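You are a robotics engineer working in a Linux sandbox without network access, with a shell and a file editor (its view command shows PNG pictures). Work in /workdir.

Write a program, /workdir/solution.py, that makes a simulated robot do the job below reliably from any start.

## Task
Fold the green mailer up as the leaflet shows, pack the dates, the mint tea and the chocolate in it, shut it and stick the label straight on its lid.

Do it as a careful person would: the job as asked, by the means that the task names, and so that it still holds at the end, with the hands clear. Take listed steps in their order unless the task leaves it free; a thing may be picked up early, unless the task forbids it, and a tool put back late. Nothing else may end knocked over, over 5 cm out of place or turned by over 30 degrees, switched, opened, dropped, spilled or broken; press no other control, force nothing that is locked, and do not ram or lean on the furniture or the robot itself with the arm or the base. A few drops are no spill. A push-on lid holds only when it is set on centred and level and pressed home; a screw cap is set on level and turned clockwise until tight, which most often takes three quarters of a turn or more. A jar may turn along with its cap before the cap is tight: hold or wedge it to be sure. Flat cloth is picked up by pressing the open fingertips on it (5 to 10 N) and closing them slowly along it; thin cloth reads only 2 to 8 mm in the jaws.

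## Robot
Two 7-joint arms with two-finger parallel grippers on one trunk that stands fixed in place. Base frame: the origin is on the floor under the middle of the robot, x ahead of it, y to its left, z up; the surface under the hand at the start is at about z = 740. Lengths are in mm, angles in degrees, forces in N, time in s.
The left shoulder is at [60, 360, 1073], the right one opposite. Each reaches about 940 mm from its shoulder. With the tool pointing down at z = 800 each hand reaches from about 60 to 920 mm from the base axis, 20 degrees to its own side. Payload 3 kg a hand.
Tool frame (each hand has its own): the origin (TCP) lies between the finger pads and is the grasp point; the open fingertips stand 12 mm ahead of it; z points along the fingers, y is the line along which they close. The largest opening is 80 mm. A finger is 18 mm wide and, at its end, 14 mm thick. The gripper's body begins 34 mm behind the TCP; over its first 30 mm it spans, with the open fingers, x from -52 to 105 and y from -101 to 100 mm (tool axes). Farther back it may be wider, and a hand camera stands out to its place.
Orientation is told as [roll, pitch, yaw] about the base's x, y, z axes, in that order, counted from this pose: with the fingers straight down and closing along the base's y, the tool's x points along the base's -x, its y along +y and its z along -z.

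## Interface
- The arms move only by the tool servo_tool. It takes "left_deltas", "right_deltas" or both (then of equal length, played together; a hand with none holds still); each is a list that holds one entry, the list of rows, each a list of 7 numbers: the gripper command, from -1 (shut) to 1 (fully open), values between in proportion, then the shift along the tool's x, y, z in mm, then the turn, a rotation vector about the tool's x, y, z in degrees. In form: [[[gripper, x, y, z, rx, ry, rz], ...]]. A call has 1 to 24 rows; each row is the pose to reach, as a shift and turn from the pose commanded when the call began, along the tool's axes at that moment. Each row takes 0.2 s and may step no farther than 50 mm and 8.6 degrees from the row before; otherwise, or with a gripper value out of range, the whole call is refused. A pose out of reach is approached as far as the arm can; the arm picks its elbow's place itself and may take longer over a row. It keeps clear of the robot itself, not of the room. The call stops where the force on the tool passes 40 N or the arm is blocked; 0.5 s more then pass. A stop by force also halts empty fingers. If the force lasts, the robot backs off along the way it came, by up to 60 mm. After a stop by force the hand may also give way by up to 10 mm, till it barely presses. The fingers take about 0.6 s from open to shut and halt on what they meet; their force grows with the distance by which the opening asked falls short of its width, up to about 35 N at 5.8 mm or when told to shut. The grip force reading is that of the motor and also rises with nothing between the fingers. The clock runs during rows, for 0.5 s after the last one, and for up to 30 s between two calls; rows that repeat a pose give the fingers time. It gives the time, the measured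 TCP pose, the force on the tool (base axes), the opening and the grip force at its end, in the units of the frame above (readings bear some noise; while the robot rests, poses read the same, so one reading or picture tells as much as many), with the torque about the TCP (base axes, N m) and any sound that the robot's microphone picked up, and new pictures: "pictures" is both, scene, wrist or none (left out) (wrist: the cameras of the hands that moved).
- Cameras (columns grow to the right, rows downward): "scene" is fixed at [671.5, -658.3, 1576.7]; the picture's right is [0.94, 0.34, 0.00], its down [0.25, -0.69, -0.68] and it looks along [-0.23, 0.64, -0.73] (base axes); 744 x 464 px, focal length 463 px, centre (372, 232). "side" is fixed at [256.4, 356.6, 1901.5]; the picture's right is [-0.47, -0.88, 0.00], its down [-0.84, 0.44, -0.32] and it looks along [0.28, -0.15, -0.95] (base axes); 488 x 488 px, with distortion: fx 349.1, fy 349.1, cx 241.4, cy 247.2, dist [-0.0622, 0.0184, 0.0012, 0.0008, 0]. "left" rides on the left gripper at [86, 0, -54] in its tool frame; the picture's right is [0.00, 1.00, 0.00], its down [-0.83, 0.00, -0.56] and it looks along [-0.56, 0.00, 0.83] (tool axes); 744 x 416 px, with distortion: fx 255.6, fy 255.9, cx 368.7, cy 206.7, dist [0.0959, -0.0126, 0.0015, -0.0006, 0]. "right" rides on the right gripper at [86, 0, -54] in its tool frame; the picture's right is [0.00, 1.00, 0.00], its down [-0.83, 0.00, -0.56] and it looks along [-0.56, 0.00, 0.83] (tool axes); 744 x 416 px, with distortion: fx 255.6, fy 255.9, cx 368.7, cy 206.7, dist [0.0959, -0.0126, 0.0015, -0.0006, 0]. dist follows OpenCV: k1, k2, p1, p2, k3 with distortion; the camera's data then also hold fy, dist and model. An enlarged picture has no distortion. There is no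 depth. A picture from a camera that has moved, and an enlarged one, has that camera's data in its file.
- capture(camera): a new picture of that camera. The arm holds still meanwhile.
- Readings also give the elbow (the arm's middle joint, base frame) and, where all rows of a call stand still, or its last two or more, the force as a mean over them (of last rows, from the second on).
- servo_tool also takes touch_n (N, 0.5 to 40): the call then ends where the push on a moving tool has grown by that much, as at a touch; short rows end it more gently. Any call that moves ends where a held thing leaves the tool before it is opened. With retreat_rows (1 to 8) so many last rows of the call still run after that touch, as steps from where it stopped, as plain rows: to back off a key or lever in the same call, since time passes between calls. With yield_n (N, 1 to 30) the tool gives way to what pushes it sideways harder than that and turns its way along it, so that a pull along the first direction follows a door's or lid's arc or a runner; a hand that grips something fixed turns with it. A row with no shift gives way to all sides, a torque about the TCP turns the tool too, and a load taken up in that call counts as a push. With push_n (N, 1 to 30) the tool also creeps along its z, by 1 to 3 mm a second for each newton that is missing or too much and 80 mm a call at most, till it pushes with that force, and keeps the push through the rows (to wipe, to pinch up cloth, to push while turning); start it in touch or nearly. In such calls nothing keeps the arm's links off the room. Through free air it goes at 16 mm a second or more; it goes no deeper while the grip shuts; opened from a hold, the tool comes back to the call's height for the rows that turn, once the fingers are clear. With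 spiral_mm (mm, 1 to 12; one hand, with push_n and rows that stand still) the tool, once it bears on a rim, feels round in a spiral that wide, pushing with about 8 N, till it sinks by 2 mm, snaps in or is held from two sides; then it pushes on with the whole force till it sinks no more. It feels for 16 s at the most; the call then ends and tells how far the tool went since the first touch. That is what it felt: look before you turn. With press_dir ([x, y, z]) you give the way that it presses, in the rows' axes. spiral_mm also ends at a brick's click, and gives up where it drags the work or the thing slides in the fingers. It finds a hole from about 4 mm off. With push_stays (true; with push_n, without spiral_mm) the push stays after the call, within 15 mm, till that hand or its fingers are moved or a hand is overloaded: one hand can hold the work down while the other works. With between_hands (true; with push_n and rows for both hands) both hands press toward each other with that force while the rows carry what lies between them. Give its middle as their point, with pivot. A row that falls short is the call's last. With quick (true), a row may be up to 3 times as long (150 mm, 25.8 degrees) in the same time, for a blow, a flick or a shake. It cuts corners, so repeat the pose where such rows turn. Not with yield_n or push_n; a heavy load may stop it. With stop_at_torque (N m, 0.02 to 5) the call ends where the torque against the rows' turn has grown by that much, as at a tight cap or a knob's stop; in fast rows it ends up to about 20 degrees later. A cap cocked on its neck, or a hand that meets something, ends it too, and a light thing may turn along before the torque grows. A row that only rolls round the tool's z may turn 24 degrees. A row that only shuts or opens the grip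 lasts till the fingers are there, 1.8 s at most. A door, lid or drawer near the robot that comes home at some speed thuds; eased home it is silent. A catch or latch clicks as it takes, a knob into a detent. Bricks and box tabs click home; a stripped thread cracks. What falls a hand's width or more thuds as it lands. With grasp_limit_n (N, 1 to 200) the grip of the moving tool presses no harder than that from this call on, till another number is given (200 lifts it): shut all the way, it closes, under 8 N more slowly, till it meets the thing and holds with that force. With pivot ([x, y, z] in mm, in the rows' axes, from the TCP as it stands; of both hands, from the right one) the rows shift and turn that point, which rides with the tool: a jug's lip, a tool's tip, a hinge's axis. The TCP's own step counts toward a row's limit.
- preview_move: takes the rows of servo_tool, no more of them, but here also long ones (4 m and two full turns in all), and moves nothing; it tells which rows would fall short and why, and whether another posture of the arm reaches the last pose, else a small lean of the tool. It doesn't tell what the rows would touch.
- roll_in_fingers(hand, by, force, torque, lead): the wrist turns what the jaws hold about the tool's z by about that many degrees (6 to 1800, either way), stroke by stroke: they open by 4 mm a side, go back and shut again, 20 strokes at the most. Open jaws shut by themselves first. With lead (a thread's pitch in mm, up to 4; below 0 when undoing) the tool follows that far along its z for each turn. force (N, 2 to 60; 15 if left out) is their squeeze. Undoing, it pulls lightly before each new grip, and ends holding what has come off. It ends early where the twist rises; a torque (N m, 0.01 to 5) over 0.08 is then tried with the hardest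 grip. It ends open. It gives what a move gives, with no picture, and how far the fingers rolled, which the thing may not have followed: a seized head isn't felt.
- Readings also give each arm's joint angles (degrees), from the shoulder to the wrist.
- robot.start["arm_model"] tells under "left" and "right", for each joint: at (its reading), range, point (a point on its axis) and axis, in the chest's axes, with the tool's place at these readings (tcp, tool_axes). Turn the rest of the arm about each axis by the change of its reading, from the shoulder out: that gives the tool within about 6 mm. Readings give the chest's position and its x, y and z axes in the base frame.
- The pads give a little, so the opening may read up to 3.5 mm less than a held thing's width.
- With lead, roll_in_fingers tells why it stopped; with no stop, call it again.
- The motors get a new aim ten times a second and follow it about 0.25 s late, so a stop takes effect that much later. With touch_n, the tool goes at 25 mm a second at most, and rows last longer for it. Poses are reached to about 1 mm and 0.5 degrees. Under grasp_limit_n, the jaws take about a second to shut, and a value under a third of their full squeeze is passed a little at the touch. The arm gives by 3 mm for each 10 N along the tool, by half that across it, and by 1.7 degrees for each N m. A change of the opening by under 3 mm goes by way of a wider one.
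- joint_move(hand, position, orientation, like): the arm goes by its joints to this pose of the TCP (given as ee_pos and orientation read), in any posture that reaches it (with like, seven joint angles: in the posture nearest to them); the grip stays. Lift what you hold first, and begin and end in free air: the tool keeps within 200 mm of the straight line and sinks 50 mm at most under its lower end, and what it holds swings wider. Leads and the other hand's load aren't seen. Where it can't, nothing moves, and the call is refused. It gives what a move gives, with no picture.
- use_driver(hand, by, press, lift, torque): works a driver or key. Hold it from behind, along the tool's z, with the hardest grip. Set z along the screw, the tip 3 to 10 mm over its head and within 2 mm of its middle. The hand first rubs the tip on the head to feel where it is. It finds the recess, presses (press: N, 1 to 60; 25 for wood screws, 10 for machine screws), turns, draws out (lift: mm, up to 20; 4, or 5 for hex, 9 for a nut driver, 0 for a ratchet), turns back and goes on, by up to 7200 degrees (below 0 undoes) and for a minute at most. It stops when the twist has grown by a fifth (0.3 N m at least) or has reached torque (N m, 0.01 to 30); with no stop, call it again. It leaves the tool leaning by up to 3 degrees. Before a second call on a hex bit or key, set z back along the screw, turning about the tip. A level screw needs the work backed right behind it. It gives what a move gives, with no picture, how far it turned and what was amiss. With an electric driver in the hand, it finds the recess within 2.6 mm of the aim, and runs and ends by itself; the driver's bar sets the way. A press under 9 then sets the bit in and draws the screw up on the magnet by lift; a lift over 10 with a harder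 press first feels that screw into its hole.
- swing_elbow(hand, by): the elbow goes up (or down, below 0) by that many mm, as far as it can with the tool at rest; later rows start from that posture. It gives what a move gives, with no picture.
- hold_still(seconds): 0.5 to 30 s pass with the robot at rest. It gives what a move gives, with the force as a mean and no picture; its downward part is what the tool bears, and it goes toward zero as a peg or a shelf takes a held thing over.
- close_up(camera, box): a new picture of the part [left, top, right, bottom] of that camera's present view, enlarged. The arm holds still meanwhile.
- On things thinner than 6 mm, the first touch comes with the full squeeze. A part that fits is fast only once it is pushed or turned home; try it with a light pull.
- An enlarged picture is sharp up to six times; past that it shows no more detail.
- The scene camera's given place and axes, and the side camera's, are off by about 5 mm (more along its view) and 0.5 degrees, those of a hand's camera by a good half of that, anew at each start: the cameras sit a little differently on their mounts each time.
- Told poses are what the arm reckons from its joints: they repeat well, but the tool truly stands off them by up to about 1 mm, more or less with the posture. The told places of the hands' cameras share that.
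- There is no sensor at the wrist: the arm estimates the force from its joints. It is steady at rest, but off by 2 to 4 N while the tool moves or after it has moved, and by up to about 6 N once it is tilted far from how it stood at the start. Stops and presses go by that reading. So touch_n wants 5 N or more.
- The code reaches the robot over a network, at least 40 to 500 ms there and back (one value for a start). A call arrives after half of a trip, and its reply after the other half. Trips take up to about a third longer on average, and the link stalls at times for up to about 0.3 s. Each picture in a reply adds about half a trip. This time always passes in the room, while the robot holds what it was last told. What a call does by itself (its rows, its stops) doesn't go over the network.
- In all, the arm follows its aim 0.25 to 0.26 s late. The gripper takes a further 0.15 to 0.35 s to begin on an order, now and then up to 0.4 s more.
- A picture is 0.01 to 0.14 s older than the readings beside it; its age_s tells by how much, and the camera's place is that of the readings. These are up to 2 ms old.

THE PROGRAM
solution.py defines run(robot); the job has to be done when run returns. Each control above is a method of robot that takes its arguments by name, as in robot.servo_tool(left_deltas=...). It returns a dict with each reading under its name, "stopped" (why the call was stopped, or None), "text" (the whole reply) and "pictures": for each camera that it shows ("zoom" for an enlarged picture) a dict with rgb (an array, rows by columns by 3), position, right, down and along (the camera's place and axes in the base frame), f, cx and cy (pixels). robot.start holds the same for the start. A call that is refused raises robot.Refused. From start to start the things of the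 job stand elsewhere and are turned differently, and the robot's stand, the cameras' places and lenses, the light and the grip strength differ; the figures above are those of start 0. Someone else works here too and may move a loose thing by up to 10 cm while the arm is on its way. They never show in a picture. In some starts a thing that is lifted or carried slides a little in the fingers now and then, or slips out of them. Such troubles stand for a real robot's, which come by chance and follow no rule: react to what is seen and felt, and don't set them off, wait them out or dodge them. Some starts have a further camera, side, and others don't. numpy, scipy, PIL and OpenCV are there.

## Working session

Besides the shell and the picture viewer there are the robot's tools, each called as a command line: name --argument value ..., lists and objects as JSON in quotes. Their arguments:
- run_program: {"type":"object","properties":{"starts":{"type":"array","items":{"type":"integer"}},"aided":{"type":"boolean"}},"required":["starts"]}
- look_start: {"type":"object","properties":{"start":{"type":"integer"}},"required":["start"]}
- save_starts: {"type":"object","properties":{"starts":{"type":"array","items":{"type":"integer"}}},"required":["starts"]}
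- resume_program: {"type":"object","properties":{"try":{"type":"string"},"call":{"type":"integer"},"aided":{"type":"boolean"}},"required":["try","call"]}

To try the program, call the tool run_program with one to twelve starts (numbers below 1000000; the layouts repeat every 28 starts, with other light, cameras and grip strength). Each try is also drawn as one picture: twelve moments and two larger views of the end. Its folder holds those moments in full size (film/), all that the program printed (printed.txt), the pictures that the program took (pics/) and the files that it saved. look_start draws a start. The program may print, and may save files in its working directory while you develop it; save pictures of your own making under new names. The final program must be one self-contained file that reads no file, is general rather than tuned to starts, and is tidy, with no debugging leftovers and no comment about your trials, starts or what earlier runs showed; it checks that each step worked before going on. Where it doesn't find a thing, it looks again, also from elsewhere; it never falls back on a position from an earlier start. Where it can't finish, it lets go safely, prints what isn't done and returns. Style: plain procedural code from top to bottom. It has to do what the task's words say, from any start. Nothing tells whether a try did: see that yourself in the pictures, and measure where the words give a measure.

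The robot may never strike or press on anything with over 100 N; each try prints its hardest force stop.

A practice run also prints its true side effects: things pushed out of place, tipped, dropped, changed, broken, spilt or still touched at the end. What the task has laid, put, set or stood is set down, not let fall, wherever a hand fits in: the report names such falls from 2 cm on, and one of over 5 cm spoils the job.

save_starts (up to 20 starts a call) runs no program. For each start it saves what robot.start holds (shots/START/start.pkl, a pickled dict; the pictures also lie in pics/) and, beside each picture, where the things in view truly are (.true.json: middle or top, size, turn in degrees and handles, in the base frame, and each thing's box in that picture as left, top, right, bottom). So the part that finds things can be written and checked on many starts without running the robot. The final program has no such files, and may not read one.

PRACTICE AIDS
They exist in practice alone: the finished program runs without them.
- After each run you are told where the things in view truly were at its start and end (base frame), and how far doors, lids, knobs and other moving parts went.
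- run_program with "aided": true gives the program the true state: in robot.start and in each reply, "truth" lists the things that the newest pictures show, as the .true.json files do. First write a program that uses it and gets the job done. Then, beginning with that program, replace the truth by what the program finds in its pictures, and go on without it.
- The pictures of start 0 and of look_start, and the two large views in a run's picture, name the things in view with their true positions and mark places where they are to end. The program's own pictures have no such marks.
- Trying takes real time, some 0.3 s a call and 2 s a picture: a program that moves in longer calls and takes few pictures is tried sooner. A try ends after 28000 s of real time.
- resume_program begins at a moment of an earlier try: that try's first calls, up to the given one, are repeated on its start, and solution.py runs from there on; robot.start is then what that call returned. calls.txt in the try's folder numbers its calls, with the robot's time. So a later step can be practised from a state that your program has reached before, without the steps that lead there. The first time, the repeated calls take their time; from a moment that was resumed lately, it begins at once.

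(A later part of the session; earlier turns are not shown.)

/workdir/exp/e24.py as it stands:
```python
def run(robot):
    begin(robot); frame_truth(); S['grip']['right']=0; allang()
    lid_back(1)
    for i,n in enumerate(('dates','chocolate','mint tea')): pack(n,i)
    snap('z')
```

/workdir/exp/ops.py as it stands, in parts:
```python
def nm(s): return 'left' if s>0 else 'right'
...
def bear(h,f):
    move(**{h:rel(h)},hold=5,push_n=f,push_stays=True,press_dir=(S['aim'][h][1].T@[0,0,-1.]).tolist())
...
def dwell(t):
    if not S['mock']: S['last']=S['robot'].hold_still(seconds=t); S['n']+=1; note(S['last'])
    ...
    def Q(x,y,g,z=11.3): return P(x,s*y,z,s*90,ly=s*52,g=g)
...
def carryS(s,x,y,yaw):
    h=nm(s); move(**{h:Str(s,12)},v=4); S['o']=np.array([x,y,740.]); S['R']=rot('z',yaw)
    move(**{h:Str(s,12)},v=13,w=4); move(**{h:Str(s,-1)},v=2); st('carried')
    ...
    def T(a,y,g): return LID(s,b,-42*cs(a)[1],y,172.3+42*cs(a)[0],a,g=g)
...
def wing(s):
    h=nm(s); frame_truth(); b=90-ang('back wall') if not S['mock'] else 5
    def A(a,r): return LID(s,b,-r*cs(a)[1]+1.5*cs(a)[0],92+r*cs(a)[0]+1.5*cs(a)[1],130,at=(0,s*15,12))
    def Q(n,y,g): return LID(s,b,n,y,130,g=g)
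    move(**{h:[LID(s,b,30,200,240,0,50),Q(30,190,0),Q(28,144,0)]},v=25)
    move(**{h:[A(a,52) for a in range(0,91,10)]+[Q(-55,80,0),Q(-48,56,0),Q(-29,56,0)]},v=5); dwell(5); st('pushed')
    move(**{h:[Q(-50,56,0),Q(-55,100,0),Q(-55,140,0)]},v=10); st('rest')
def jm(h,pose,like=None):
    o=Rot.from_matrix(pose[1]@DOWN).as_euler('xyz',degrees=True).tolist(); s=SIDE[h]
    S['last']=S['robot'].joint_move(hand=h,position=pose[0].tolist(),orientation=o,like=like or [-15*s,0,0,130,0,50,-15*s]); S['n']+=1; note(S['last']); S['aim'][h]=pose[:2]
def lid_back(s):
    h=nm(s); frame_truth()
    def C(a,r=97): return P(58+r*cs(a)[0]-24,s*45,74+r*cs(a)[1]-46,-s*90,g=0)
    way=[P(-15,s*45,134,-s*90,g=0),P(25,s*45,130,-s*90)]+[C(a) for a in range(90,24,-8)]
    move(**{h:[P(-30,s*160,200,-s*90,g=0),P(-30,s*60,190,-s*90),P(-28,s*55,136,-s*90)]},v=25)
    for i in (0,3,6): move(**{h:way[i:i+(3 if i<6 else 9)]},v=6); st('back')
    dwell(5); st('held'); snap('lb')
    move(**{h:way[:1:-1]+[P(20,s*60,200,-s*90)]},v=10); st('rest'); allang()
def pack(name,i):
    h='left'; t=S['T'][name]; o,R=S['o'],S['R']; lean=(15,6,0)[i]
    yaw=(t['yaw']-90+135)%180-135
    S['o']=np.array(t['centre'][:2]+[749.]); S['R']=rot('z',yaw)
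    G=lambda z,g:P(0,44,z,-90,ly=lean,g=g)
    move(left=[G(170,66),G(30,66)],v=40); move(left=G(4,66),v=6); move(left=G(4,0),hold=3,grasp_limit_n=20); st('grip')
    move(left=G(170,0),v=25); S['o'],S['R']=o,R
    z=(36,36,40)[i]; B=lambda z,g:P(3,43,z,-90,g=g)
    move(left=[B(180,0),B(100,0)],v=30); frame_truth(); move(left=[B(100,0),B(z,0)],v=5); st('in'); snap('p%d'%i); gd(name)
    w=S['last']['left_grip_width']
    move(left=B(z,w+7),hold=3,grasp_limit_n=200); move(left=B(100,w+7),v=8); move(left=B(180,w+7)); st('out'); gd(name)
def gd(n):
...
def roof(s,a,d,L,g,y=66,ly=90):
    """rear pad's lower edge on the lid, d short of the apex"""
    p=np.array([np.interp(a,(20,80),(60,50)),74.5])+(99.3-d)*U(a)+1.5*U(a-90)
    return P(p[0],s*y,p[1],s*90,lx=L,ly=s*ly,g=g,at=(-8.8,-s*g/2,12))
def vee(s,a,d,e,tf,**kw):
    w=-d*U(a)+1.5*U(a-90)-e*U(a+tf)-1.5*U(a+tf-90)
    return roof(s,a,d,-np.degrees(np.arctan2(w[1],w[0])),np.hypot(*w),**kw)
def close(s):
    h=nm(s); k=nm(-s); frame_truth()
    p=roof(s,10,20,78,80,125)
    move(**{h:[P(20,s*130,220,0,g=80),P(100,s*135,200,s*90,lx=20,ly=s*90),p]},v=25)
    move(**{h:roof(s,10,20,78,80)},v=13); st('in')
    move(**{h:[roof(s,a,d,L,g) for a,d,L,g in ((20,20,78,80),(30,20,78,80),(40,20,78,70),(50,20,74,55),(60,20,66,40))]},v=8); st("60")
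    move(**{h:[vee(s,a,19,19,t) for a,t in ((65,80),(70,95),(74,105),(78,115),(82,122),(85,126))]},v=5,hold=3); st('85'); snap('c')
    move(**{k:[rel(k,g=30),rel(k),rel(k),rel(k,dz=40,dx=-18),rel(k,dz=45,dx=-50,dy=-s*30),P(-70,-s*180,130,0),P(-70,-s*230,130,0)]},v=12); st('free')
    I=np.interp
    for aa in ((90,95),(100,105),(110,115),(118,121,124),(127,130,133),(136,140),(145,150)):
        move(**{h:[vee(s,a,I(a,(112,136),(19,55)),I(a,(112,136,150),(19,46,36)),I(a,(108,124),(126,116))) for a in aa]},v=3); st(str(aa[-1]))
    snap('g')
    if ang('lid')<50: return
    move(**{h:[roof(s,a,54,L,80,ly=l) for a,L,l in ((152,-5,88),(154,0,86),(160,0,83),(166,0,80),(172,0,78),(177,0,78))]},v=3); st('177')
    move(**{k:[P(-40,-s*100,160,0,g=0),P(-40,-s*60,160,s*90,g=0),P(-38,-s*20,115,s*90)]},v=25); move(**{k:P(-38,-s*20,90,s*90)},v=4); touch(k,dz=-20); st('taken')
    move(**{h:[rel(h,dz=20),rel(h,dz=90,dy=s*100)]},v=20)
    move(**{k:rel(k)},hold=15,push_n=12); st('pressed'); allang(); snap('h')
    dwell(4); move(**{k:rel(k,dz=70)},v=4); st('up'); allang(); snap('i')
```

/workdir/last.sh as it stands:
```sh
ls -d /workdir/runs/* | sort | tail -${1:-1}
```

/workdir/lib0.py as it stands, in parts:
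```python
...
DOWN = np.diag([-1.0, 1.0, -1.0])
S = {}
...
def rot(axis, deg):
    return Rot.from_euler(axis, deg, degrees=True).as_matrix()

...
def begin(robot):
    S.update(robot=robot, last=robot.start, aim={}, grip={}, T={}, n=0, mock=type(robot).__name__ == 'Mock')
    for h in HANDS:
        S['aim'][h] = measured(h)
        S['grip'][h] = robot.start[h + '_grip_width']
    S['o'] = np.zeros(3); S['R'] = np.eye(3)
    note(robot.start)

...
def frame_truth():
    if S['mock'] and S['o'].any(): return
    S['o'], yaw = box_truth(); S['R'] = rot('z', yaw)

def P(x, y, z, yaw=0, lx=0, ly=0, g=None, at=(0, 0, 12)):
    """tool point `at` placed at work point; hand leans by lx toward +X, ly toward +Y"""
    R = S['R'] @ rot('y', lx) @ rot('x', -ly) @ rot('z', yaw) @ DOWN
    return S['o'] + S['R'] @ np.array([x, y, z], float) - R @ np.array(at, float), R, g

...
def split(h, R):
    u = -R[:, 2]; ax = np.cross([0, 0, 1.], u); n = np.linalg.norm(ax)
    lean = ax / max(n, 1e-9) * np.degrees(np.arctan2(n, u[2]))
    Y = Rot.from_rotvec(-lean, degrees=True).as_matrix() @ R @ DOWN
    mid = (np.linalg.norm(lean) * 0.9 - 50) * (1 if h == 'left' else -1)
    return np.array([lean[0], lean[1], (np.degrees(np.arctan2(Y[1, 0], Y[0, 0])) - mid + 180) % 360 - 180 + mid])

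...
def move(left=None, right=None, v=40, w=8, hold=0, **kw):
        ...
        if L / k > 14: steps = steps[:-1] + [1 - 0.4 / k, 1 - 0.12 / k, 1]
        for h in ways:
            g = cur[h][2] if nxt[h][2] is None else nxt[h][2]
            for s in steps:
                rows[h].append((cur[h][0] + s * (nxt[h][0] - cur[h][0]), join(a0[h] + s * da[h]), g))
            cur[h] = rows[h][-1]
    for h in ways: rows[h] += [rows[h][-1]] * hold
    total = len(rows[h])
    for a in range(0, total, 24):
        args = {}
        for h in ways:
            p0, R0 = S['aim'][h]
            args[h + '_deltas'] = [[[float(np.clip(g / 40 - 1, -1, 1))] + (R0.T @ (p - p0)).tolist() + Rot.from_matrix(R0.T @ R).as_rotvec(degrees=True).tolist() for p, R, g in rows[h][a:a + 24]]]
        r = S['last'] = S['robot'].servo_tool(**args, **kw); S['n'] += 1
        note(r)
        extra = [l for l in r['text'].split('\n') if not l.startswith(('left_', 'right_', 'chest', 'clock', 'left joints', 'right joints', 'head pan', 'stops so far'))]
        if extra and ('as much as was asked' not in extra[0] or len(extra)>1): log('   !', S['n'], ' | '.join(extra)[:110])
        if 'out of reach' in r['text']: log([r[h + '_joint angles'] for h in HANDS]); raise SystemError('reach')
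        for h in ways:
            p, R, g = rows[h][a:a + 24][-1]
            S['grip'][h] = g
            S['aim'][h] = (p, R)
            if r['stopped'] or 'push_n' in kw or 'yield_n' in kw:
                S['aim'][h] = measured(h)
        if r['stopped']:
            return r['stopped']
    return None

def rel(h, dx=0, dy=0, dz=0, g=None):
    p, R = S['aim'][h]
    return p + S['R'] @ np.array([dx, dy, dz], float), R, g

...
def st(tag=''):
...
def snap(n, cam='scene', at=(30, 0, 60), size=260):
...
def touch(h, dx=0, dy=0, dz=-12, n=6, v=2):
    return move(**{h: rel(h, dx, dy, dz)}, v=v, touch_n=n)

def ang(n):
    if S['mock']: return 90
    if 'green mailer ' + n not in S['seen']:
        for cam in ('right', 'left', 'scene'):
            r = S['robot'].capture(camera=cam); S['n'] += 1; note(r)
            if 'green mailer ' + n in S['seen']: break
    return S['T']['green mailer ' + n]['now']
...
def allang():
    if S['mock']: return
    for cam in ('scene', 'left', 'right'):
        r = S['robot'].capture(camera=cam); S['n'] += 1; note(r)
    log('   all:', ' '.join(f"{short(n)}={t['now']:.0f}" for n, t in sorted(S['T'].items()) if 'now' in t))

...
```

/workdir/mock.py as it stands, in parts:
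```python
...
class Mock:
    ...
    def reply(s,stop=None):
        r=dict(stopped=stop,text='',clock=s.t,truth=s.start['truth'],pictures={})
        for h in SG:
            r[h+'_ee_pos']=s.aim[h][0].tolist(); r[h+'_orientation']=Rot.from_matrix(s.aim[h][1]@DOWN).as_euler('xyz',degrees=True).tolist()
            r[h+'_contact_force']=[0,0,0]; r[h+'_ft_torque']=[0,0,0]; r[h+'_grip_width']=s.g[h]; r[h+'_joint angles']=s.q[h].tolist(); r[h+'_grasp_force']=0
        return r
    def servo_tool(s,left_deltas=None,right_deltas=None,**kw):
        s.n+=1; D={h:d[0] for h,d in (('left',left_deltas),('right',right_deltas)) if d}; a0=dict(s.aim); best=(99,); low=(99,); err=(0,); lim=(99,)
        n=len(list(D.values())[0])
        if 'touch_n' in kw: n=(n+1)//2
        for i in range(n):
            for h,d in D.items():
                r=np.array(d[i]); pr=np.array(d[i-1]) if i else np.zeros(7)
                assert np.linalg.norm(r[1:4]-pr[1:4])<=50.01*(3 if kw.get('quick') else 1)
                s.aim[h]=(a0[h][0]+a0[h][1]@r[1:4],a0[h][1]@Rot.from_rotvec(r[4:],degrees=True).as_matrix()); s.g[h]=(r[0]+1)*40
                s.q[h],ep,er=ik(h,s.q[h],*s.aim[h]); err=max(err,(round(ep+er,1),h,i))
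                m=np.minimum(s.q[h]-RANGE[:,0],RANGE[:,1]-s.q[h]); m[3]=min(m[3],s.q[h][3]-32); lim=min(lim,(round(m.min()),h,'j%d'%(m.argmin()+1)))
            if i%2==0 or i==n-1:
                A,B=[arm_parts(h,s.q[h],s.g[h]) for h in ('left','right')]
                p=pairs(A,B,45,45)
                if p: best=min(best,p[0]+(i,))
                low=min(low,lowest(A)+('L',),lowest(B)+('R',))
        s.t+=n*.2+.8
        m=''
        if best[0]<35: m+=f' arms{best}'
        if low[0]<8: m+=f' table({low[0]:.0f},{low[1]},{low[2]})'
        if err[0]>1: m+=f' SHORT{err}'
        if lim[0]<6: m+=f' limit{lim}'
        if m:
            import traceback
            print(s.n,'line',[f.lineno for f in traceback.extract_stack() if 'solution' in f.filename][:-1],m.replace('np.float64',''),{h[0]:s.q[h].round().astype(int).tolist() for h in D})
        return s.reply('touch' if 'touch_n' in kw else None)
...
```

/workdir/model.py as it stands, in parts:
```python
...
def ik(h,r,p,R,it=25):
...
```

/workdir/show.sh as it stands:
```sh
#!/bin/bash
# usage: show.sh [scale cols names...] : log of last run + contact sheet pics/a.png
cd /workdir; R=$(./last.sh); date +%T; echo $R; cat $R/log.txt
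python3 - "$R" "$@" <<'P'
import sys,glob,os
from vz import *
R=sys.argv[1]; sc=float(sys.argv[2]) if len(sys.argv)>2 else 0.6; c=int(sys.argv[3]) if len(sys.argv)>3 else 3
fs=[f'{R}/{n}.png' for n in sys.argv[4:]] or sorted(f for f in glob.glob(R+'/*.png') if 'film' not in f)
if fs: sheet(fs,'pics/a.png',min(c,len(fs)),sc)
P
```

View /workdir/pics/a.png

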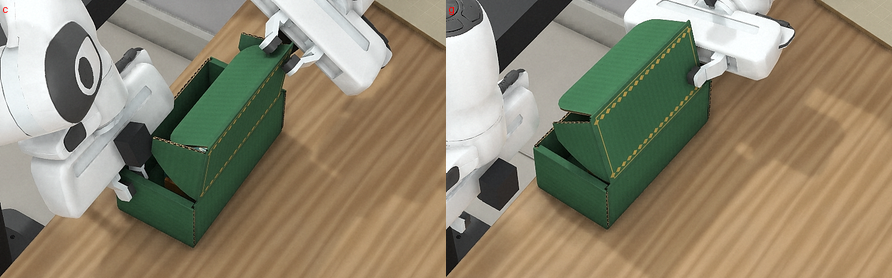

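```bash
cd /workdir
cat exp/e24.py; python3 - <<'E'
s=open('exp/ops.py').read()
s=s.replace("Q(-29,56,0)]","Q(-22,56,0)]")
s=s.replace("hold=3,grasp_limit_n=20); st('grip')","hold=8,grasp_limit_n=5); st('grip')")
s=s.replace("move(left=B(z,w+7),hold=3,grasp_limit_n=200); move(left=B(100,w+7),v=8)","move(left=B(z,w+7),hold=5); move(left=B(100,w+7),v=8,grasp_limit_n=200)")
s=s.replace("(82,122),(85,126))]},v=5,hold=3); st('85'); snap('c')","(82,122),(86,126))]},v=5,hold=3); st('85'); bear(h,10); st('bear')")
s=s.replace("I(a,(112,136),(19,55)),I(a,(112,136,150),(19,46,36)),I(a,(108,124),(126,116))","I(a,(112,136),(22,55)),I(a,(112,136,150),(22,46,36)),I(a,(105,124),(133,116))")
open('exp/ops.py','w').write(s)
open('exp/e27.py','w').write('''def run(robot):
    begin(robot); frame_truth(); S['grip']['right']=0; allang()
    move(left=rel('left',dz=120,dy=60)); jm('left',P(-60,300,300,0)); carryS(-1,465,40,0)
    wing(1); allang(); move(left=rel('left',dz=80,dy=60)); lid_back(1)
    for i,n in enumerate(('dates','chocolate','mint tea')): pack(n,i)
    close(1)
''')
E
cat lib0.py exp/ops.py exp/e27.py > solution.py; grep -n "joint_move" mock.py; python3 - <<'E'
s=open('mock.py').read()
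s=s.replace("    def servo_tool(s,","""    def joint_move(s,hand,position,orientation,like=None):
        s.n+=1; s.aim[hand]=(np.array(position),rot('xyz',orientation)@DOWN); s.q[hand],ep,er=ik(hand,like,*s.aim[hand],it=80)
        if ep+er>1: print('joint_move short',ep,er)
        return s.reply()
    def servo_tool(s,""")
open('mock.py','w').write(s)
E
python3 mock.py 041:18
```

```text
def run(robot):
    begin(robot); frame_truth(); S['grip']['right']=0; allang()
    lid_back(1)
    for i,n in enumerate(('dates','chocolate','mint tea')): pack(n,i)
    snap('z')
4 line [403, 325]  SHORT((1.8), 'right', 7) limit(0, 'right', 'j7') {'r': [32, 18, 3, 140, -89, 15, 119]}
5 line [403, 325]  SHORT((5.2), 'right', 6) limit(0, 'right', 'j7') {'r': [24, 21, 11, 139, -94, 17, 119]}
13 line [404, 355]  arms(34.7, 'blk', 'body', 13) {'l': [9, 5, 25, 145, -4, 31, -52]}
14 line [404, 356]  arms(23.3, 'body', 'plug', 10) {'l': [10, 14, 22, 134, -9, 33, -51]}
15 line [404, 356]  arms(28.4, 'body', 'plug', 0) {'l': [10, 20, 20, 127, -12, 35, -52]}
17 line [404, 358]  arms(24.4, 'body', 'plug', 16) {'l': [7, 3, 25, 136, -2, 41, -57]}
19 line [405, 364]  limit(3, 'left', 'j7') {'l': [-27, 42, 8, 98, -17, 54, -202]}
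23 line [405, 367]  arms(17.5, 'body', 'plug', 23) {'l': [6, 15, 27, 139, -14, 29, -46]}
24 line [405, 367]  arms(17.2, 'body', 'plug', 0) {'l': [6, 15, 27, 139, -14, 28, -46]}
25 line [405, 367]  arms(13.6, 'l7', 'body', 13) {'l': [12, 25, 19, 137, -23, 21, -39]}
26 line [405, 369]  arms(13.6, 'l7', 'body', 0) {'l': [12, 25, 19, 137, -23, 21, -39]}
27 line [405, 369]  arms(14.4, 'l7', 'body', 0) {'l': [7, 15, 26, 139, -14, 28, -46]}
28 line [405, 369]  arms(26.3, 'body', 'plug', 0) {'l': [4, 3, 30, 138, -3, 39, -54]}
33 line [405, 367]  arms(17.2, 'body', 'plug', 19) {'l': [4, 16, 29, 138, -16, 29, -45]}
34 line [405, 367]  arms(13.6, 'l7', 'body', 13) {'l': [10, 25, 20, 137, -24, 21, -38]}
35 line [405, 369]  arms(13.6, 'l7', 'body', 0) {'l': [11, 25, 20, 137, -24, 21, -39]}
36 line [405, 369]  arms(14.4, 'l7', 'body', 0) {'l': [6, 15, 27, 139, -15, 29, -45]}
37 line [405, 369]  arms(26.3, 'body', 'plug', 0) {'l': [3, 3, 31, 138, -3, 39, -54]}
38 line [405, 364]  limit(3, 'left', 'j7') {'l': [-26, 32, 10, 120, -11, 28, -200]}
42 line [405, 367]  arms(17.2, 'body', 'plug', 22) {'l': [2, 16, 31, 138, -17, 29, -44]}
43 line [405, 367]  arms(14.1, 'l7', 'body', 12) {'l': [9, 25, 22, 137, -25, 22, -38]}
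44 line [405, 369]  arms(14.1, 'l7', 'body', 0) {'l': [9, 25, 22, 137, -24, 22, -38]}
45 line [405, 369]  arms(14.9, 'body', 'body', 0) {'l': [5, 15, 28, 139, -15, 29, -45]}
46 line [405, 369]  arms(26.3, 'body', 'plug', 0) {'l': [2, 3, 32, 138, -3, 39, -54]}
53 line [406, 390]  SHORT((5.1), 'right', 0) limit(0, 'right', 'j7') {'r': [10, -7, 18, 161, 5, 26, 23]}
calls 68 time 201
```

resume_program --try "041_start5" --call 223 --aided true

```text
start 5: the program ran to its end; ended at 804 s after 77 calls; force stops 0; side effects: parcel lid is still touched; parcel flap is still touched; parcel left dust is still touched; picture: runs/049_start5/film.png
truly, at the start (base frame, mm): green mailer middle [445.0, 16.0, 741.0], turned -88.0 degrees; dates middle [592.0, 603.0, 757.0], turned -13.0 degrees; green mailer inside top [449.0, 16.0, 743.0], turned -88.0 degrees; mint tea middle [573.0, 520.0, 757.0], turned -13.0 degrees; chocolate middle [553.0, 438.0, 757.0], turned -13.0 degrees; label middle [482.0, -319.0, 815.0], turned -104.0 degrees; green mailer back wall middle [533.0, 19.0, 741.0], turned to -0.0 degrees (shut 90.0, open 0.0); green mailer lid middle [619.0, 22.0, 741.0], turned to -0.0 degrees (shut 90.0, open 0.0); green mailer right back ear middle [535.0, -104.0, 741.0], turned to 0.0 degrees (shut 90.0, open 0.0); green mailer right lid wing middle [622.0, -97.0, 741.0], turned to 0.0 degrees (shut 90.0, open 0.0); green mailer left back ear middle [527.0, 142.0, 741.0], turned to 0.0 degrees (shut 90.0, open 0.0); green mailer right outer wall middle [449.0, -124.0, 741.0], turned to -0.0 degrees (shut 90.0, open 0.0); green mailer left lid wing middle [614.0, 141.0, 741.0], turned to 0.0 degrees (shut 90.0, open 0.0); green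 mailer front wall middle [357.0, 13.0, 741.0], turned to -0.0 degrees (shut 90.0, open 0.0); green mailer left outer wall middle [440.0, 156.0, 741.0], turned to -0.0 degrees (shut 90.0, open 0.0); green mailer tuck flap middle [702.0, 25.0, 741.0], turned to -0.0 degrees (shut 90.0, open 0.0)
truly, at the end (base frame, mm): green mailer middle [450.0, 43.0, 741.0], turned -93.0 degrees; dates middle [453.0, 46.0, 751.0], turned 87.0 degrees; green mailer inside top [454.0, 43.0, 743.0], turned -93.0 degrees; mint tea middle [453.0, 42.0, 783.0], turned 87.0 degrees; chocolate middle [453.0, 43.0, 767.0], turned 87.0 degrees; label middle [482.0, -320.0, 815.0], turned -104.0 degrees; green mailer left lid wing middle [453.0, 136.0, 835.0], turned to 88.3 degrees (shut 90.0, open 0.0); green mailer left wall top middle [455.0, 143.0, 815.0], turned to 85.9 degrees (shut 90.0, open 0.0); green mailer left inner wall middle [454.0, 139.0, 779.0], turned to 93.5 degrees (shut 90.0, open 0.0); green mailer left outer wall middle [455.0, 146.0, 778.0], turned to 89.6 degrees (shut 90.0, open 0.0); green mailer left front ear middle [425.0, 144.0, 777.0], turned to 89.4 degrees (shut 90.0, open 0.0); green mailer lid middle [468.0, 42.0, 853.0], turned to 38.4 degrees (shut 90.0, open 0.0); green mailer tuck flap middle [430.0, 44.0, 859.0], turned to 128.5 degrees (shut 90.0, open 0.0); green mailer left back ear middle [483.0, 142.0, 776.0], turned to 89.5 degrees (shut 90.0, open 0.0); green mailer front wall middle [397.0, 45.0, 778.0], turned to 87.9 degrees (shut 90.0, open 0.0); green mailer back wall middle [501.0, 41.0, 778.0], turned to 91.1 degrees (shut 90.0, open 0.0)
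truly, parts that move: green mailer back wall turns from 90 (shut) to 0 (open) degrees: -0 at the start, -0 to 91.1 on the way, 91.1 at the end; green mailer lid turns from 90 (shut) to 0 (open) degrees: -0 at the start, -95.5 to 38.4 on the way, 38.4 at the end; green mailer right back ear turns from 90 (shut) to 0 (open) degrees: 0 at the start, 0 to 89.5 on the way, 89.5 at the end; green mailer right lid wing turns from 90 (shut) to 0 (open) degrees: 0 at the start, 0 to 89.8 on the way, 89.3 at the end; green mailer left back ear turns from 90 (shut) to 0 (open) degrees: 0 at the start, 0 to 89.5 on the way, 89.5 at the end; green mailer right outer wall turns from 90 (shut) to 0 (open) degrees: -0 at the start, -0 to 89.9 on the way, 89.9 at the end; green mailer left lid wing turns from 90 (shut) to 0 (open) degrees: 0 at the start, 0 to 161.3 on the way, 88.3 at the end; green mailer front wall turns from 90 (shut) to 0 (open) degrees: -0 at the start, -0 to 88.1 on the way, 87.9 at the end
```

```bash
cd /workdir && ./show.sh 0.6 4
```

```text
15:30:52
/workdir/runs/049_start5
   all: BW=83 FW=88 LLW=89 LOW=90 LWT=87 L=-1 RBE=89 RFE=89 RIW=93 RLW=90 ROW=90 RWT=87
[8] carried t=611 L[39.4,301.3,299.8] F[1,1,-2] g0 R[-29.6,-99.1,50.0] F[1,-4,4] g9 box[0,1,2] y-90 t0 BW=83 FW=88 RBE=89 RFE=90 RIW=93 RLW=90 ROW=90 RWT=87 TF=101
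[13] pushed t=632 L[45.7,56.6,133.8] F[0,2,-1] g0 box[1,-1,1] y-91 t0 LBE=89 LLW=161 LOW=89 LWT=87 L=-4
[14] rest t=636 L[13.3,140.2,137.7] F[1,1,0] g0 box[-1,-1,2] y-90 t0 LLW=96 L=-1
   all: BW=83 FW=88 LBE=89 LIW=93 LLW=96 LOW=90 LWT=87 L=-1 RBE=90 RFE=90 RIW=92 RLW=90 ROW=90 RWT=88 TF=100
[21] back t=651 L[34.2,45.4,125.6] F[-2,0,1] g0 box[3,0,2] y-91 t0 L=-29 RIW=92 RWT=89 TF=115
[22] back t=653 L[73.0,45.3,117.3] F[-3,0,2] g0 R[-28.7,-99.7,49.6] F[0,-4,7] g9 L=-53
[23] back t=657 L[120.8,45.5,70.9] F[1,2,4] g0 box[2,0,1] y-91 t0 L=-95
[24] held t=663 L[120.8,45.3,70.9] F[2,1,1] g0 box[1,0,2] y-91 t0 RIW=93 RWT=88
[28] rest t=670 L[20.6,60.4,199.6] F[1,0,-2] g0 R[-29.1,-99.7,49.6] F[3,-5,4] g9 box[0,0,2] y-90 t0 L=-57 TF=100
   all: BW=83 FW=88 LBE=89 LIW=93 LLW=95 LOW=89 LWT=87 L=-57 RBE=89 RFE=90 RIW=93 RLW=90 ROW=90 RWT=87 TF=100
[34] grip t=683 L[0.2,44.4,4.5] F[-2,3,0] g43 R[681.0,-4.0,40.6] F[5,1,6] g9
[38] in t=696 L[3.4,43.2,36.8] F[1,2,2] g43 R[-29.2,-99.5,49.5] F[0,-4,3] g9 LFE=89 LIW=93
    dates [ 4. -1. 29.] 90.0 15 [746.0, 792.0] True
[42] out t=703 L[2.8,43.2,180.2] F[1,3,-1] g50 box[0,1,2] y-90 t0 L=-58
    dates [ 4.  3. 11.] 90.0 0 [743.0, 759.0] True
[45] grip t=714 L[-0.2,45.0,4.6] F[0,0,1] g42 R[511.1,-3.0,40.5] F[2,3,2] g9
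[48] in t=725 L[3.5,43.3,36.3] F[1,2,1] g42 R[-29.0,-100.4,49.5] F[1,-5,3] g9
    chocolate [ 4. -1. 35.] 90.0 6 [761.0, 790.0] True
[52] out t=732 L[3.8,43.6,180.1] F[0,1,-2] g49
    chocolate [ 4.  0. 27.] 90.0 0 [759.0, 775.0] True
[55] grip t=743 L[-0.3,44.1,4.2] F[0,2,-1] g44 R[595.5,-4.1,40.5] F[4,1,1] g9 L=-57 RIW=94 RWT=86
[58] in t=754 L[3.5,43.1,40.3] F[1,0,2] g44 R[-29.1,-100.3,49.5] F[-1,-4,6] g9
    mint tea [ 4. -2. 44.] 90.0 0 [776.0, 792.0] True
[62] out t=761 L[3.2,43.1,180.3] F[3,2,-1] g52 R[-29.0,-100.4,49.5] F[-1,-6,9] g9 L=-58
    mint tea [ 3. -2. 43.] 90.0 0 [775.0, 791.0] True
[65] in t=773 L[138.8,65.0,128.1] F[1,3,-1] g80 L=-57
[66] 60 t=776 L[94.1,65.7,164.4] F[2,0,2] g40 R[-28.9,-100.1,49.4] F[-6,-5,11] g9 BW=88 L=-29
[67] 85 t=780 L[53.8,66.3,167.0] F[2,1,0] g20 R[-28.8,-100.2,49.6] F[1,-4,-2] g9 box[-1,0,2] y-89 t0 BW=91 LLW=92 L=-8 TF=127
   ! 68 stopped in row 6 (left hand): the held thing left the tool; the commanded pose is now the measured one
[68] bear t=783 L[54.3,65.5,161.1] F[0,1,2] g20 R[-29.0,-100.3,49.5] F[0,-4,1] g9 TF=138
[69] free t=788 R[-69.8,-229.4,130.3] F[2,-3,1] g30 L=-9 RWT=85
[70] 95 t=790 L[38.5,66.0,163.3] F[3,1,3] g20 box[-8,0,1] y-88 t0 L=-4 TF=137
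[71] 105 t=792 L[22.2,65.9,160.3] F[2,0,5] g20 L=7 TF=139
[72] 115 t=794 L[7.3,66.3,151.8] F[1,0,5] g27 box[-12,1,1] y-88 t0 L=13 TF=135
[73] 124 t=797 L[-3.3,65.8,136.4] F[1,-2,6] g42 box[-14,1,1] y-90 t0 LLW=90 L=20 TF=129
[74] 133 t=800 L[-8.9,66.0,118.6] F[1,2,3] g53 box[-12,1,1] y-91 t0 LLW=88 L=30 TF=127
   ! 75 stopped in row 5 (left hand): the held thing left the tool; the commanded pose is now the measured one
[75] 140 t=801 L[-10.4,66.2,110.4] F[0,2,3] g58 box[-12,2,1] y-92 t0 L=35
[76] 150 t=803 L[-12.9,66.2,106.7] F[3,2,19] g56 box[-14,2,1] y-93 t0 L=38 TF=128
```

View /workdir/pics/a.png

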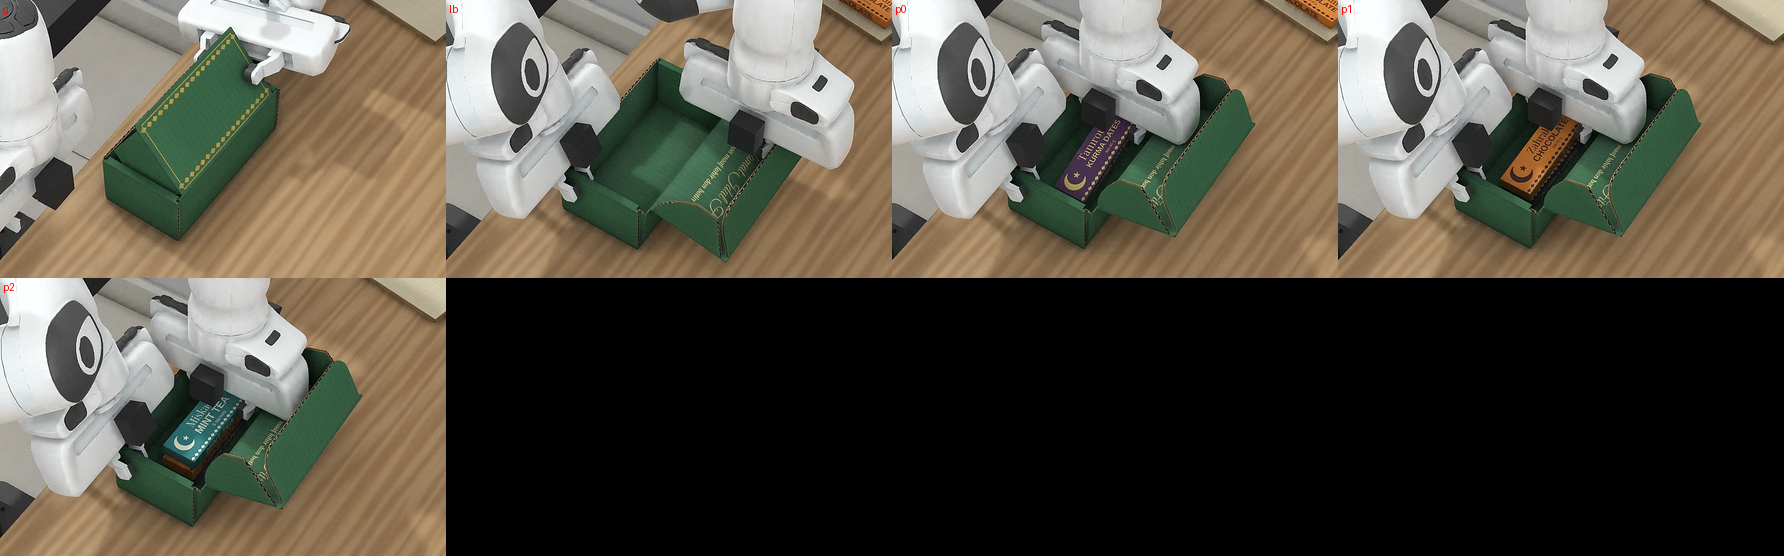

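```bash
cd /workdir
python3 - <<'E'
s=open('lib0.py').read()
s=s.replace("    for a in range(0, total, 24):\n        args","    a = -24\n    while (a := a + 24) < total:\n        args")
s=s.replace("        if r['stopped']:\n            return r['stopped']","""        if r['stopped'] and 'held thing left' in r['text'] and 'push_n' not in kw:
            a += int(r['text'].split('stopped in row ')[1].split()[0]) - 24 - 1; continue
        if r['stopped']:
            return r['stopped']""")
open('lib0.py','w').write(s)
s=open('exp/ops.py').read()
i=s.index('def close(s):')
s=s[:i]+'''def holdT(s):
    h=nm(s); T=lambda y,z:P(0,s*y,76+z,s*90,ly=s*70,g=58,at=(-8.8,0,9.5))
    move(**{h:T(150,60)}); frame_truth(); move(**{h:[T(103,20),T(103,6)]},v=13); touch(h); bear(h,22); st('holdT')
def close(s):
    h=nm(s); k=nm(-s); frame_truth()
    p=roof(s,10,20,78,80,125)
    move(**{h:[P(20,s*130,220,0,g=80),P(100,s*135,200,s*90,lx=20,ly=s*90),p]},v=25)
    move(**{h:roof(s,10,20,78,80)},v=13); st('in')
    I=np.interp
    for aa in ((20,30,40,50,60),(70,80,90),(100,110,120,128)):
        move(**{h:[roof(s,a,I(a,(100,128),(20,46)),I(a,(40,128),(78,-5)),80) for a in aa]},v=7); st(str(aa[-1]))
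    for aa in ((130,131,132,133),(136,140),(145,150)):
        move(**{h:[vee(s,a,50,I(a,(136,150),(46,36)),I(a,(130,133),(100,114))) for a in aa]},v=3); st(str(aa[-1]))
    snap('g')
    if ang('lid')<50: return
    move(**{h:[roof(s,a,50,L,80,ly=l) for a,L,l in ((152,-15,88),(154,-10,86),(160,-5,83),(166,0,80),(170,0,78))]},v=3); st('170')
    move(**{k:[rel(k,dz=15),rel(k,dz=60,dy=-s*40)]},v=13); st('free')
    move(**{k:[P(-40,-s*100,160,0,g=0),P(-40,-s*60,160,s*90,g=0),P(-38,-s*20,115,s*90)]},v=25); move(**{k:P(-38,-s*20,90,s*90)},v=4); touch(k,dz=-20); st('taken')
    move(**{h:[rel(h,dz=20),rel(h,dz=90,dy=s*100)]},v=20)
    move(**{k:rel(k)},hold=15,push_n=12); st('pressed'); allang(); snap('h')
    dwell(4); move(**{k:rel(k,dz=70)},v=4); st('up'); allang(); snap('i')
'''
open('exp/ops.py','w').write(s)
open('exp/e28.py','w').write('''def run(robot):
    begin(robot); frame_truth(); S['grip']['right']=0; k='right'; s=1
    move(left=rel('left',dy=120))
    move(**{k:[rel(k,g=30),rel(k),rel(k),rel(k,dz=40,dx=-18),rel(k,dz=45,dx=-30,dy=-s*30),P(-30,-s*180,130,0)]},v=12)
    holdT(-1); close(1)
''')
E
cat lib0.py exp/ops.py exp/e28.py > solution.py; python3 mock.py 049:62
```

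```text
2 line [410]  limit(0, 'right', 'j7') {'r': [49, 2, -18, 150, 1, 29, 30]}
calls 24 time 70
```

resume_program --try "049_start5" --call 285 --aided true

```text
start 5: the program ran to its end; ended at 843 s after 35 calls; force stops 0; side effects: none; picture: runs/050_start5/film.png
truly, at the start (base frame, mm): green mailer middle [445.0, 16.0, 741.0], turned -88.0 degrees; dates middle [592.0, 603.0, 757.0], turned -13.0 degrees; green mailer inside top [449.0, 16.0, 743.0], turned -88.0 degrees; mint tea middle [573.0, 520.0, 757.0], turned -13.0 degrees; chocolate middle [553.0, 438.0, 757.0], turned -13.0 degrees; label middle [482.0, -319.0, 815.0], turned -104.0 degrees; green mailer back wall middle [533.0, 19.0, 741.0], turned to -0.0 degrees (shut 90.0, open 0.0); green mailer lid middle [619.0, 22.0, 741.0], turned to -0.0 degrees (shut 90.0, open 0.0); green mailer right back ear middle [535.0, -104.0, 741.0], turned to 0.0 degrees (shut 90.0, open 0.0); green mailer right lid wing middle [622.0, -97.0, 741.0], turned to 0.0 degrees (shut 90.0, open 0.0); green mailer left back ear middle [527.0, 142.0, 741.0], turned to 0.0 degrees (shut 90.0, open 0.0); green mailer right outer wall middle [449.0, -124.0, 741.0], turned to -0.0 degrees (shut 90.0, open 0.0); green mailer left lid wing middle [614.0, 141.0, 741.0], turned to 0.0 degrees (shut 90.0, open 0.0); green mailer front wall middle [357.0, 13.0, 741.0], turned to -0.0 degrees (shut 90.0, open 0.0); green mailer left outer wall middle [440.0, 156.0, 741.0], turned to -0.0 degrees (shut 90.0, open 0.0); green mailer tuck flap middle [702.0, 25.0, 741.0], turned to -0.0 degrees (shut 90.0, open 0.0)
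truly, at the end (base frame, mm): green mailer middle [465.0, 41.0, 741.0], turned -89.0 degrees; green mailer inside top [469.0, 41.0, 743.0], turned -89.0 degrees; chocolate middle [469.0, 41.0, 767.0], turned 91.0 degrees; label middle [482.0, -320.0, 815.0], turned -104.0 degrees; green mailer tuck flap middle [414.0, 40.0, 855.0], turned to 81.3 degrees (shut 90.0, open 0.0); green mailer lid middle [477.0, 41.0, 846.0], turned to 49.7 degrees (shut 90.0, open 0.0); green mailer right lid wing middle [462.0, -51.0, 825.0], turned to 89.8 degrees (shut 90.0, open 0.0); green mailer right wall top middle [467.0, -59.0, 814.0], turned to 94.7 degrees (shut 90.0, open 0.0); green mailer front wall middle [414.0, 40.0, 778.0], turned to 91.0 degrees (shut 90.0, open 0.0); green mailer left lid wing middle [459.0, 131.0, 825.0], turned to 95.0 degrees (shut 90.0, open 0.0); green mailer left wall top middle [463.0, 141.0, 815.0], turned to 85.9 degrees (shut 90.0, open 0.0); green mailer right inner wall middle [467.0, -55.0, 778.0], turned to 84.7 degrees (shut 90.0, open 0.0); green mailer right outer wall middle [467.0, -62.0, 778.0], turned to 89.7 degrees (shut 90.0, open 0.0); green mailer back wall middle [516.0, 42.0, 778.0], turned to 91.0 degrees (shut 90.0, open 0.0); green mailer left outer wall middle [463.0, 145.0, 778.0], turned to 89.6 degrees (shut 90.0, open 0.0); green mailer left inner wall middle [463.0, 137.0, 779.0], turned to 93.5 degrees (shut 90.0, open 0.0)
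truly, parts that move: green mailer back wall turns from 90 (shut) to 0 (open) degrees: -0 at the start, -0 to 91.1 on the way, 91 at the end; green mailer lid turns from 90 (shut) to 0 (open) degrees: -0 at the start, -95.5 to 85.7 on the way, 49.7 at the end; green mailer right back ear turns from 90 (shut) to 0 (open) degrees: 0 at the start, 0 to 90.4 on the way, 89.5 at the end; green mailer right lid wing turns from 90 (shut) to 0 (open) degrees: 0 at the start, 0 to 91.5 on the way, 89.8 at the end; green mailer left back ear turns from 90 (shut) to 0 (open) degrees: 0 at the start, 0 to 89.5 on the way, 89.5 at the end; green mailer right outer wall turns from 90 (shut) to 0 (open) degrees: -0 at the start, -0 to 90.3 on the way, 89.7 at the end; green mailer left lid wing turns from 90 (shut) to 0 (open) degrees: 0 at the start, 0 to 161.3 on the way, 95 at the end; green mailer front wall turns from 90 (shut) to 0 (open) degrees: -0 at the start, -0 to 91.1 on the way, 91 at the end
```

```bash
cd /workdir && ./show.sh 0.7 4
```

```text
15:39:29
/workdir/runs/050_start5
[6] holdT t=778 L[1.7,163.2,180.1] F[2,2,0] g52 R[0.8,-96.9,84.1] F[-4,-6,22] g58 box[0,0,1] y-90 t0 BW=83 FW=88 LLW=95 LOW=89 LWT=87 L=-57 RBE=90 RFE=90 RIW=92 RLW=89 ROW=90 RWT=88
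[9] in t=789 L[137.9,65.8,127.6] F[1,2,1] g80 RIW=90 RWT=89 TF=100
[10] 60 t=792 L[80.5,65.9,181.4] F[2,1,0] g80 R[1.3,-96.5,84.0] F[0,-6,20] g58 L=-19
[11] 90 t=795 L[21.6,66.1,181.5] F[4,1,0] g80 R[1.5,-96.9,83.7] F[-1,-8,24] g58 BW=91 L=-2 RIW=85 RWT=95
[12] 128 t=799 L[-22.9,66.4,122.6] F[2,0,3] g80 LIW=93 L=37
[13] 133 t=801 L[-11.7,65.7,117.3] F[0,1,1] g55 box[-1,0,1] y-89 t0 L=41 RLW=90 TF=115
[14] 140 t=804 L[-15.9,66.3,111.4] F[3,2,5] g55 R[1.7,-96.8,83.7] F[0,-3,21] g58 L=47
[15] 150 t=806 L[-19.7,66.1,104.5] F[0,2,8] g52 L=55
[18] 170 t=810 L[-38.2,64.6,94.7] F[4,1,7] g80 L=75 RLW=92 TF=80
[19] free t=812 R[0.4,-136.9,136.5] F[0,-6,0] g58 LBE=90 L=77 RLW=90 TF=77
[23] taken t=823 L[-38.8,64.1,92.5] F[1,2,2] g80 R[-38.6,-20.1,83.1] F[1,-4,4] g0 box[0,0,1] y-89 t0 FW=91 L=85 TF=64
[25] pressed t=830 L[-38.9,164.1,182.5] F[-1,-1,2] g80 R[-38.4,-20.2,82.0] F[-1,-3,12] g0 TF=61
   all: BW=91 FW=91 LBE=90 LIW=94 LLW=95 LOW=89 LWT=86 L=85 RBE=90 RFE=90 RIW=85 RLW=90 ROW=90 RWT=95 TF=60
[31] up t=841 R[-38.2,-20.8,148.3] F[1,-5,0] g0 L=50 TF=81
   all: BW=91 FW=91 LBE=90 LIW=94 LLW=95 LOW=90 LWT=86 L=50 RBE=90 RFE=90 RIW=85 RLW=90 ROW=90 RWT=95 TF=81
```

View /workdir/pics/a.png

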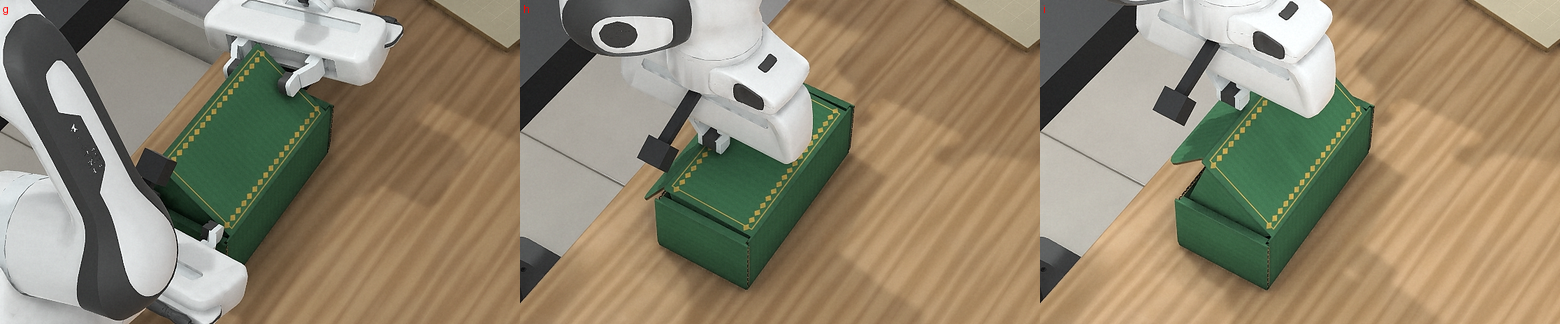

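```bash
cd /workdir && python3 - <<'E'
import numpy as np
from scipy.optimize import brentq
U=lambda a:np.array([np.cos(np.radians(a)),np.sin(np.radians(a))])
for a,d,L in ((128,46,-5),(133,50,-7),(140,51,-12),(147,52,-16),(153,52,-18),(158,48,-14),(164,42,-6),(170,40,0)):
    ap=np.array([50,74.5])+99.3*U(a); r=ap-d*U(a)+1.5*U(a-90); f=r-54*U(-L); w=f-ap
    tf=np.degrees(np.arctan2(w[1],w[0]))%360-a+np.degrees(1.5/np.hypot(*w)); t=max(tf,100)
    print(a,r.round(),f.round(),'e',np.hypot(*w).round(),'tf',tf.round(),'tip',(ap+66.4*U(a+t)).round())
s=open('exp/ops.py').read()
i=s.index("    for aa in ((130,131"); j=s.index("    move(**{k:[rel(k,dz=15)")
s=s[:i]+'''    move(**{h:[roof(s,a,d,L,g) for a,d,L,g in ((129,47,-5,74),(130,48,-6,68),(131,49,-6,62),(132,50,-7,58),(133,50,-7,54))]},v=4); st('133')
    move(**{h:[roof(s,a,d,L,54) for a,d,L in ((140,51,-12),(147,52,-16),(153,52,-18))]},v=2); st('153'); snap('g')
    move(**{h:[roof(s,a,d,L,54,ly=l) for a,d,L,l in ((158,48,-14,88),(164,42,-6,85),(170,40,0,82))]},v=2); st('170')
'''+s[j:]
open('exp/ops.py','w').write(s)
E
cat lib0.py exp/ops.py exp/e28.py > solution.py; python3 mock.py 049:62
```

```text
128 [ 18. 117.] [-35. 113.] e 47.0 tf 113.0 tip [-44.  95.]
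133 [ 17. 112.] [-36. 105.] e 46.0 tf 115.0 tip [-42.  85.]
140 [ 14. 107.] [-39.  95.] e 45.0 tf 115.0 tip [-43.  74.]
147 [ 11. 102.] [-41.  87.] e 43.0 tf 115.0 tip [-43.  63.]
153 [ 9. 97.] [-43.  81.] e 39.0 tf 113.0 tip [-43.  53.]
158 [ 3. 95.] [-49.  82.] e 31.0 tf 101.0 tip [-55.  47.]
164 [-5. 92.] [-58.  86.] e 20.0 tf 71.0 tip [-52.  36.]
170 [-8. 86.] [-62.  86.] e 15.0 tf 36.0 tip [-48.  25.]
2 line [408]  limit(0, 'right', 'j7') {'r': [49, 2, -18, 150, 1, 29, 30]}
21 line [409, 402]  arms(34.5, 'tip+', 'blk', 2) {'l': [-19, 10, 10, 150, 78, 84, 20]}
calls 23 time 69
```

resume_program --try "049_start5" --call 285 --aided true

```text
start 5: the program ran to its end; ended at 843 s after 35 calls; force stops 0; side effects: none; picture: runs/051_start5/film.png
truly, at the start (base frame, mm): green mailer middle [445.0, 16.0, 741.0], turned -88.0 degrees; dates middle [592.0, 603.0, 757.0], turned -13.0 degrees; green mailer inside top [449.0, 16.0, 743.0], turned -88.0 degrees; mint tea middle [573.0, 520.0, 757.0], turned -13.0 degrees; chocolate middle [553.0, 438.0, 757.0], turned -13.0 degrees; label middle [482.0, -319.0, 815.0], turned -104.0 degrees; green mailer back wall middle [533.0, 19.0, 741.0], turned to -0.0 degrees (shut 90.0, open 0.0); green mailer lid middle [619.0, 22.0, 741.0], turned to -0.0 degrees (shut 90.0, open 0.0); green mailer right back ear middle [535.0, -104.0, 741.0], turned to 0.0 degrees (shut 90.0, open 0.0); green mailer right lid wing middle [622.0, -97.0, 741.0], turned to 0.0 degrees (shut 90.0, open 0.0); green mailer left back ear middle [527.0, 142.0, 741.0], turned to 0.0 degrees (shut 90.0, open 0.0); green mailer right outer wall middle [449.0, -124.0, 741.0], turned to -0.0 degrees (shut 90.0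, open 0.0); green mailer left lid wing middle [614.0, 141.0, 741.0], turned to 0.0 degrees (shut 90.0, open 0.0); green mailer front wall middle [357.0, 13.0, 741.0], turned to -0.0 degrees (shut 90.0, open 0.0); green mailer left outer wall middle [440.0, 156.0, 741.0], turned to -0.0 degrees (shut 90.0, open 0.0); green mailer tuck flap middle [702.0, 25.0, 741.0], turned to -0.0 degrees (shut 90.0, open 0.0)
truly, at the end (base frame, mm): green mailer middle [463.0, 41.0, 741.0], turned -88.0 degrees; mint tea middle [466.0, 40.0, 783.0], turned 91.0 degrees; label middle [482.0, -320.0, 815.0], turned -104.0 degrees; green mailer lid middle [466.0, 41.0, 832.0], turned to 68.0 degrees (shut 90.0, open 0.0); green mailer tuck flap middle [416.0, 39.0, 817.0], turned to 104.8 degrees (shut 90.0, open 0.0); green mailer right lid wing middle [460.0, -51.0, 807.0], turned to 89.8 degrees (shut 90.0, open 0.0); green mailer front wall middle [410.0, 39.0, 778.0], turned to 87.9 degrees (shut 90.0, open 0.0); green mailer right wall top middle [466.0, -59.0, 814.0], turned to 94.7 degrees (shut 90.0, open 0.0); green mailer right front ear middle [436.0, -60.0, 777.0], turned to 89.4 degrees (shut 90.0, open 0.0); green mailer left wall top middle [460.0, 141.0, 815.0], turned to 86.2 degrees (shut 90.0, open 0.0); green mailer right inner wall middle [466.0, -56.0, 778.0], turned to 84.7 degrees (shut 90.0, open 0.0); green mailer left lid wing middle [455.0, 132.0, 807.0], turned to 92.1 degrees (shut 90.0, open 0.0); green mailer back wall middle [514.0, 42.0, 778.0], turned to 91.0 degrees (shut 90.0, open 0.0); green mailer right outer wall middle [466.0, -63.0, 778.0], turned to 89.7 degrees (shut 90.0, open 0.0); green mailer left inner wall middle [460.0, 137.0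, 779.0], turned to 93.3 degrees (shut 90.0, open 0.0); green mailer left outer wall middle [460.0, 144.0, 778.0], turned to 89.6 degrees (shut 90.0, open 0.0)
truly, parts that move: green mailer back wall turns from 90 (shut) to 0 (open) degrees: -0 at the start, -0 to 91.1 on the way, 91 at the end; green mailer lid turns from 90 (shut) to 0 (open) degrees: -0 at the start, -57.5 to 92.5 on the way, 68 at the end; green mailer right back ear turns from 90 (shut) to 0 (open) degrees: 0 at the start, 0 to 90.1 on the way, 89.5 at the end; green mailer right lid wing turns from 90 (shut) to 0 (open) degrees: 0 at the start, 0 to 94.7 on the way, 89.8 at the end; green mailer left back ear turns from 90 (shut) to 0 (open) degrees: 0 at the start, 0 to 89.5 on the way, 89.5 at the end; green mailer right outer wall turns from 90 (shut) to 0 (open) degrees: -0 at the start, -0 to 90.2 on the way, 89.7 at the end; green mailer left lid wing turns from 90 (shut) to 0 (open) degrees: 0 at the start, 0 to 95.1 on the way, 92.1 at the end; green mailer front wall turns from 90 (shut) to 0 (open) degrees: -0 at the start, -0 to 88 on the way, 87.9 at the end
```

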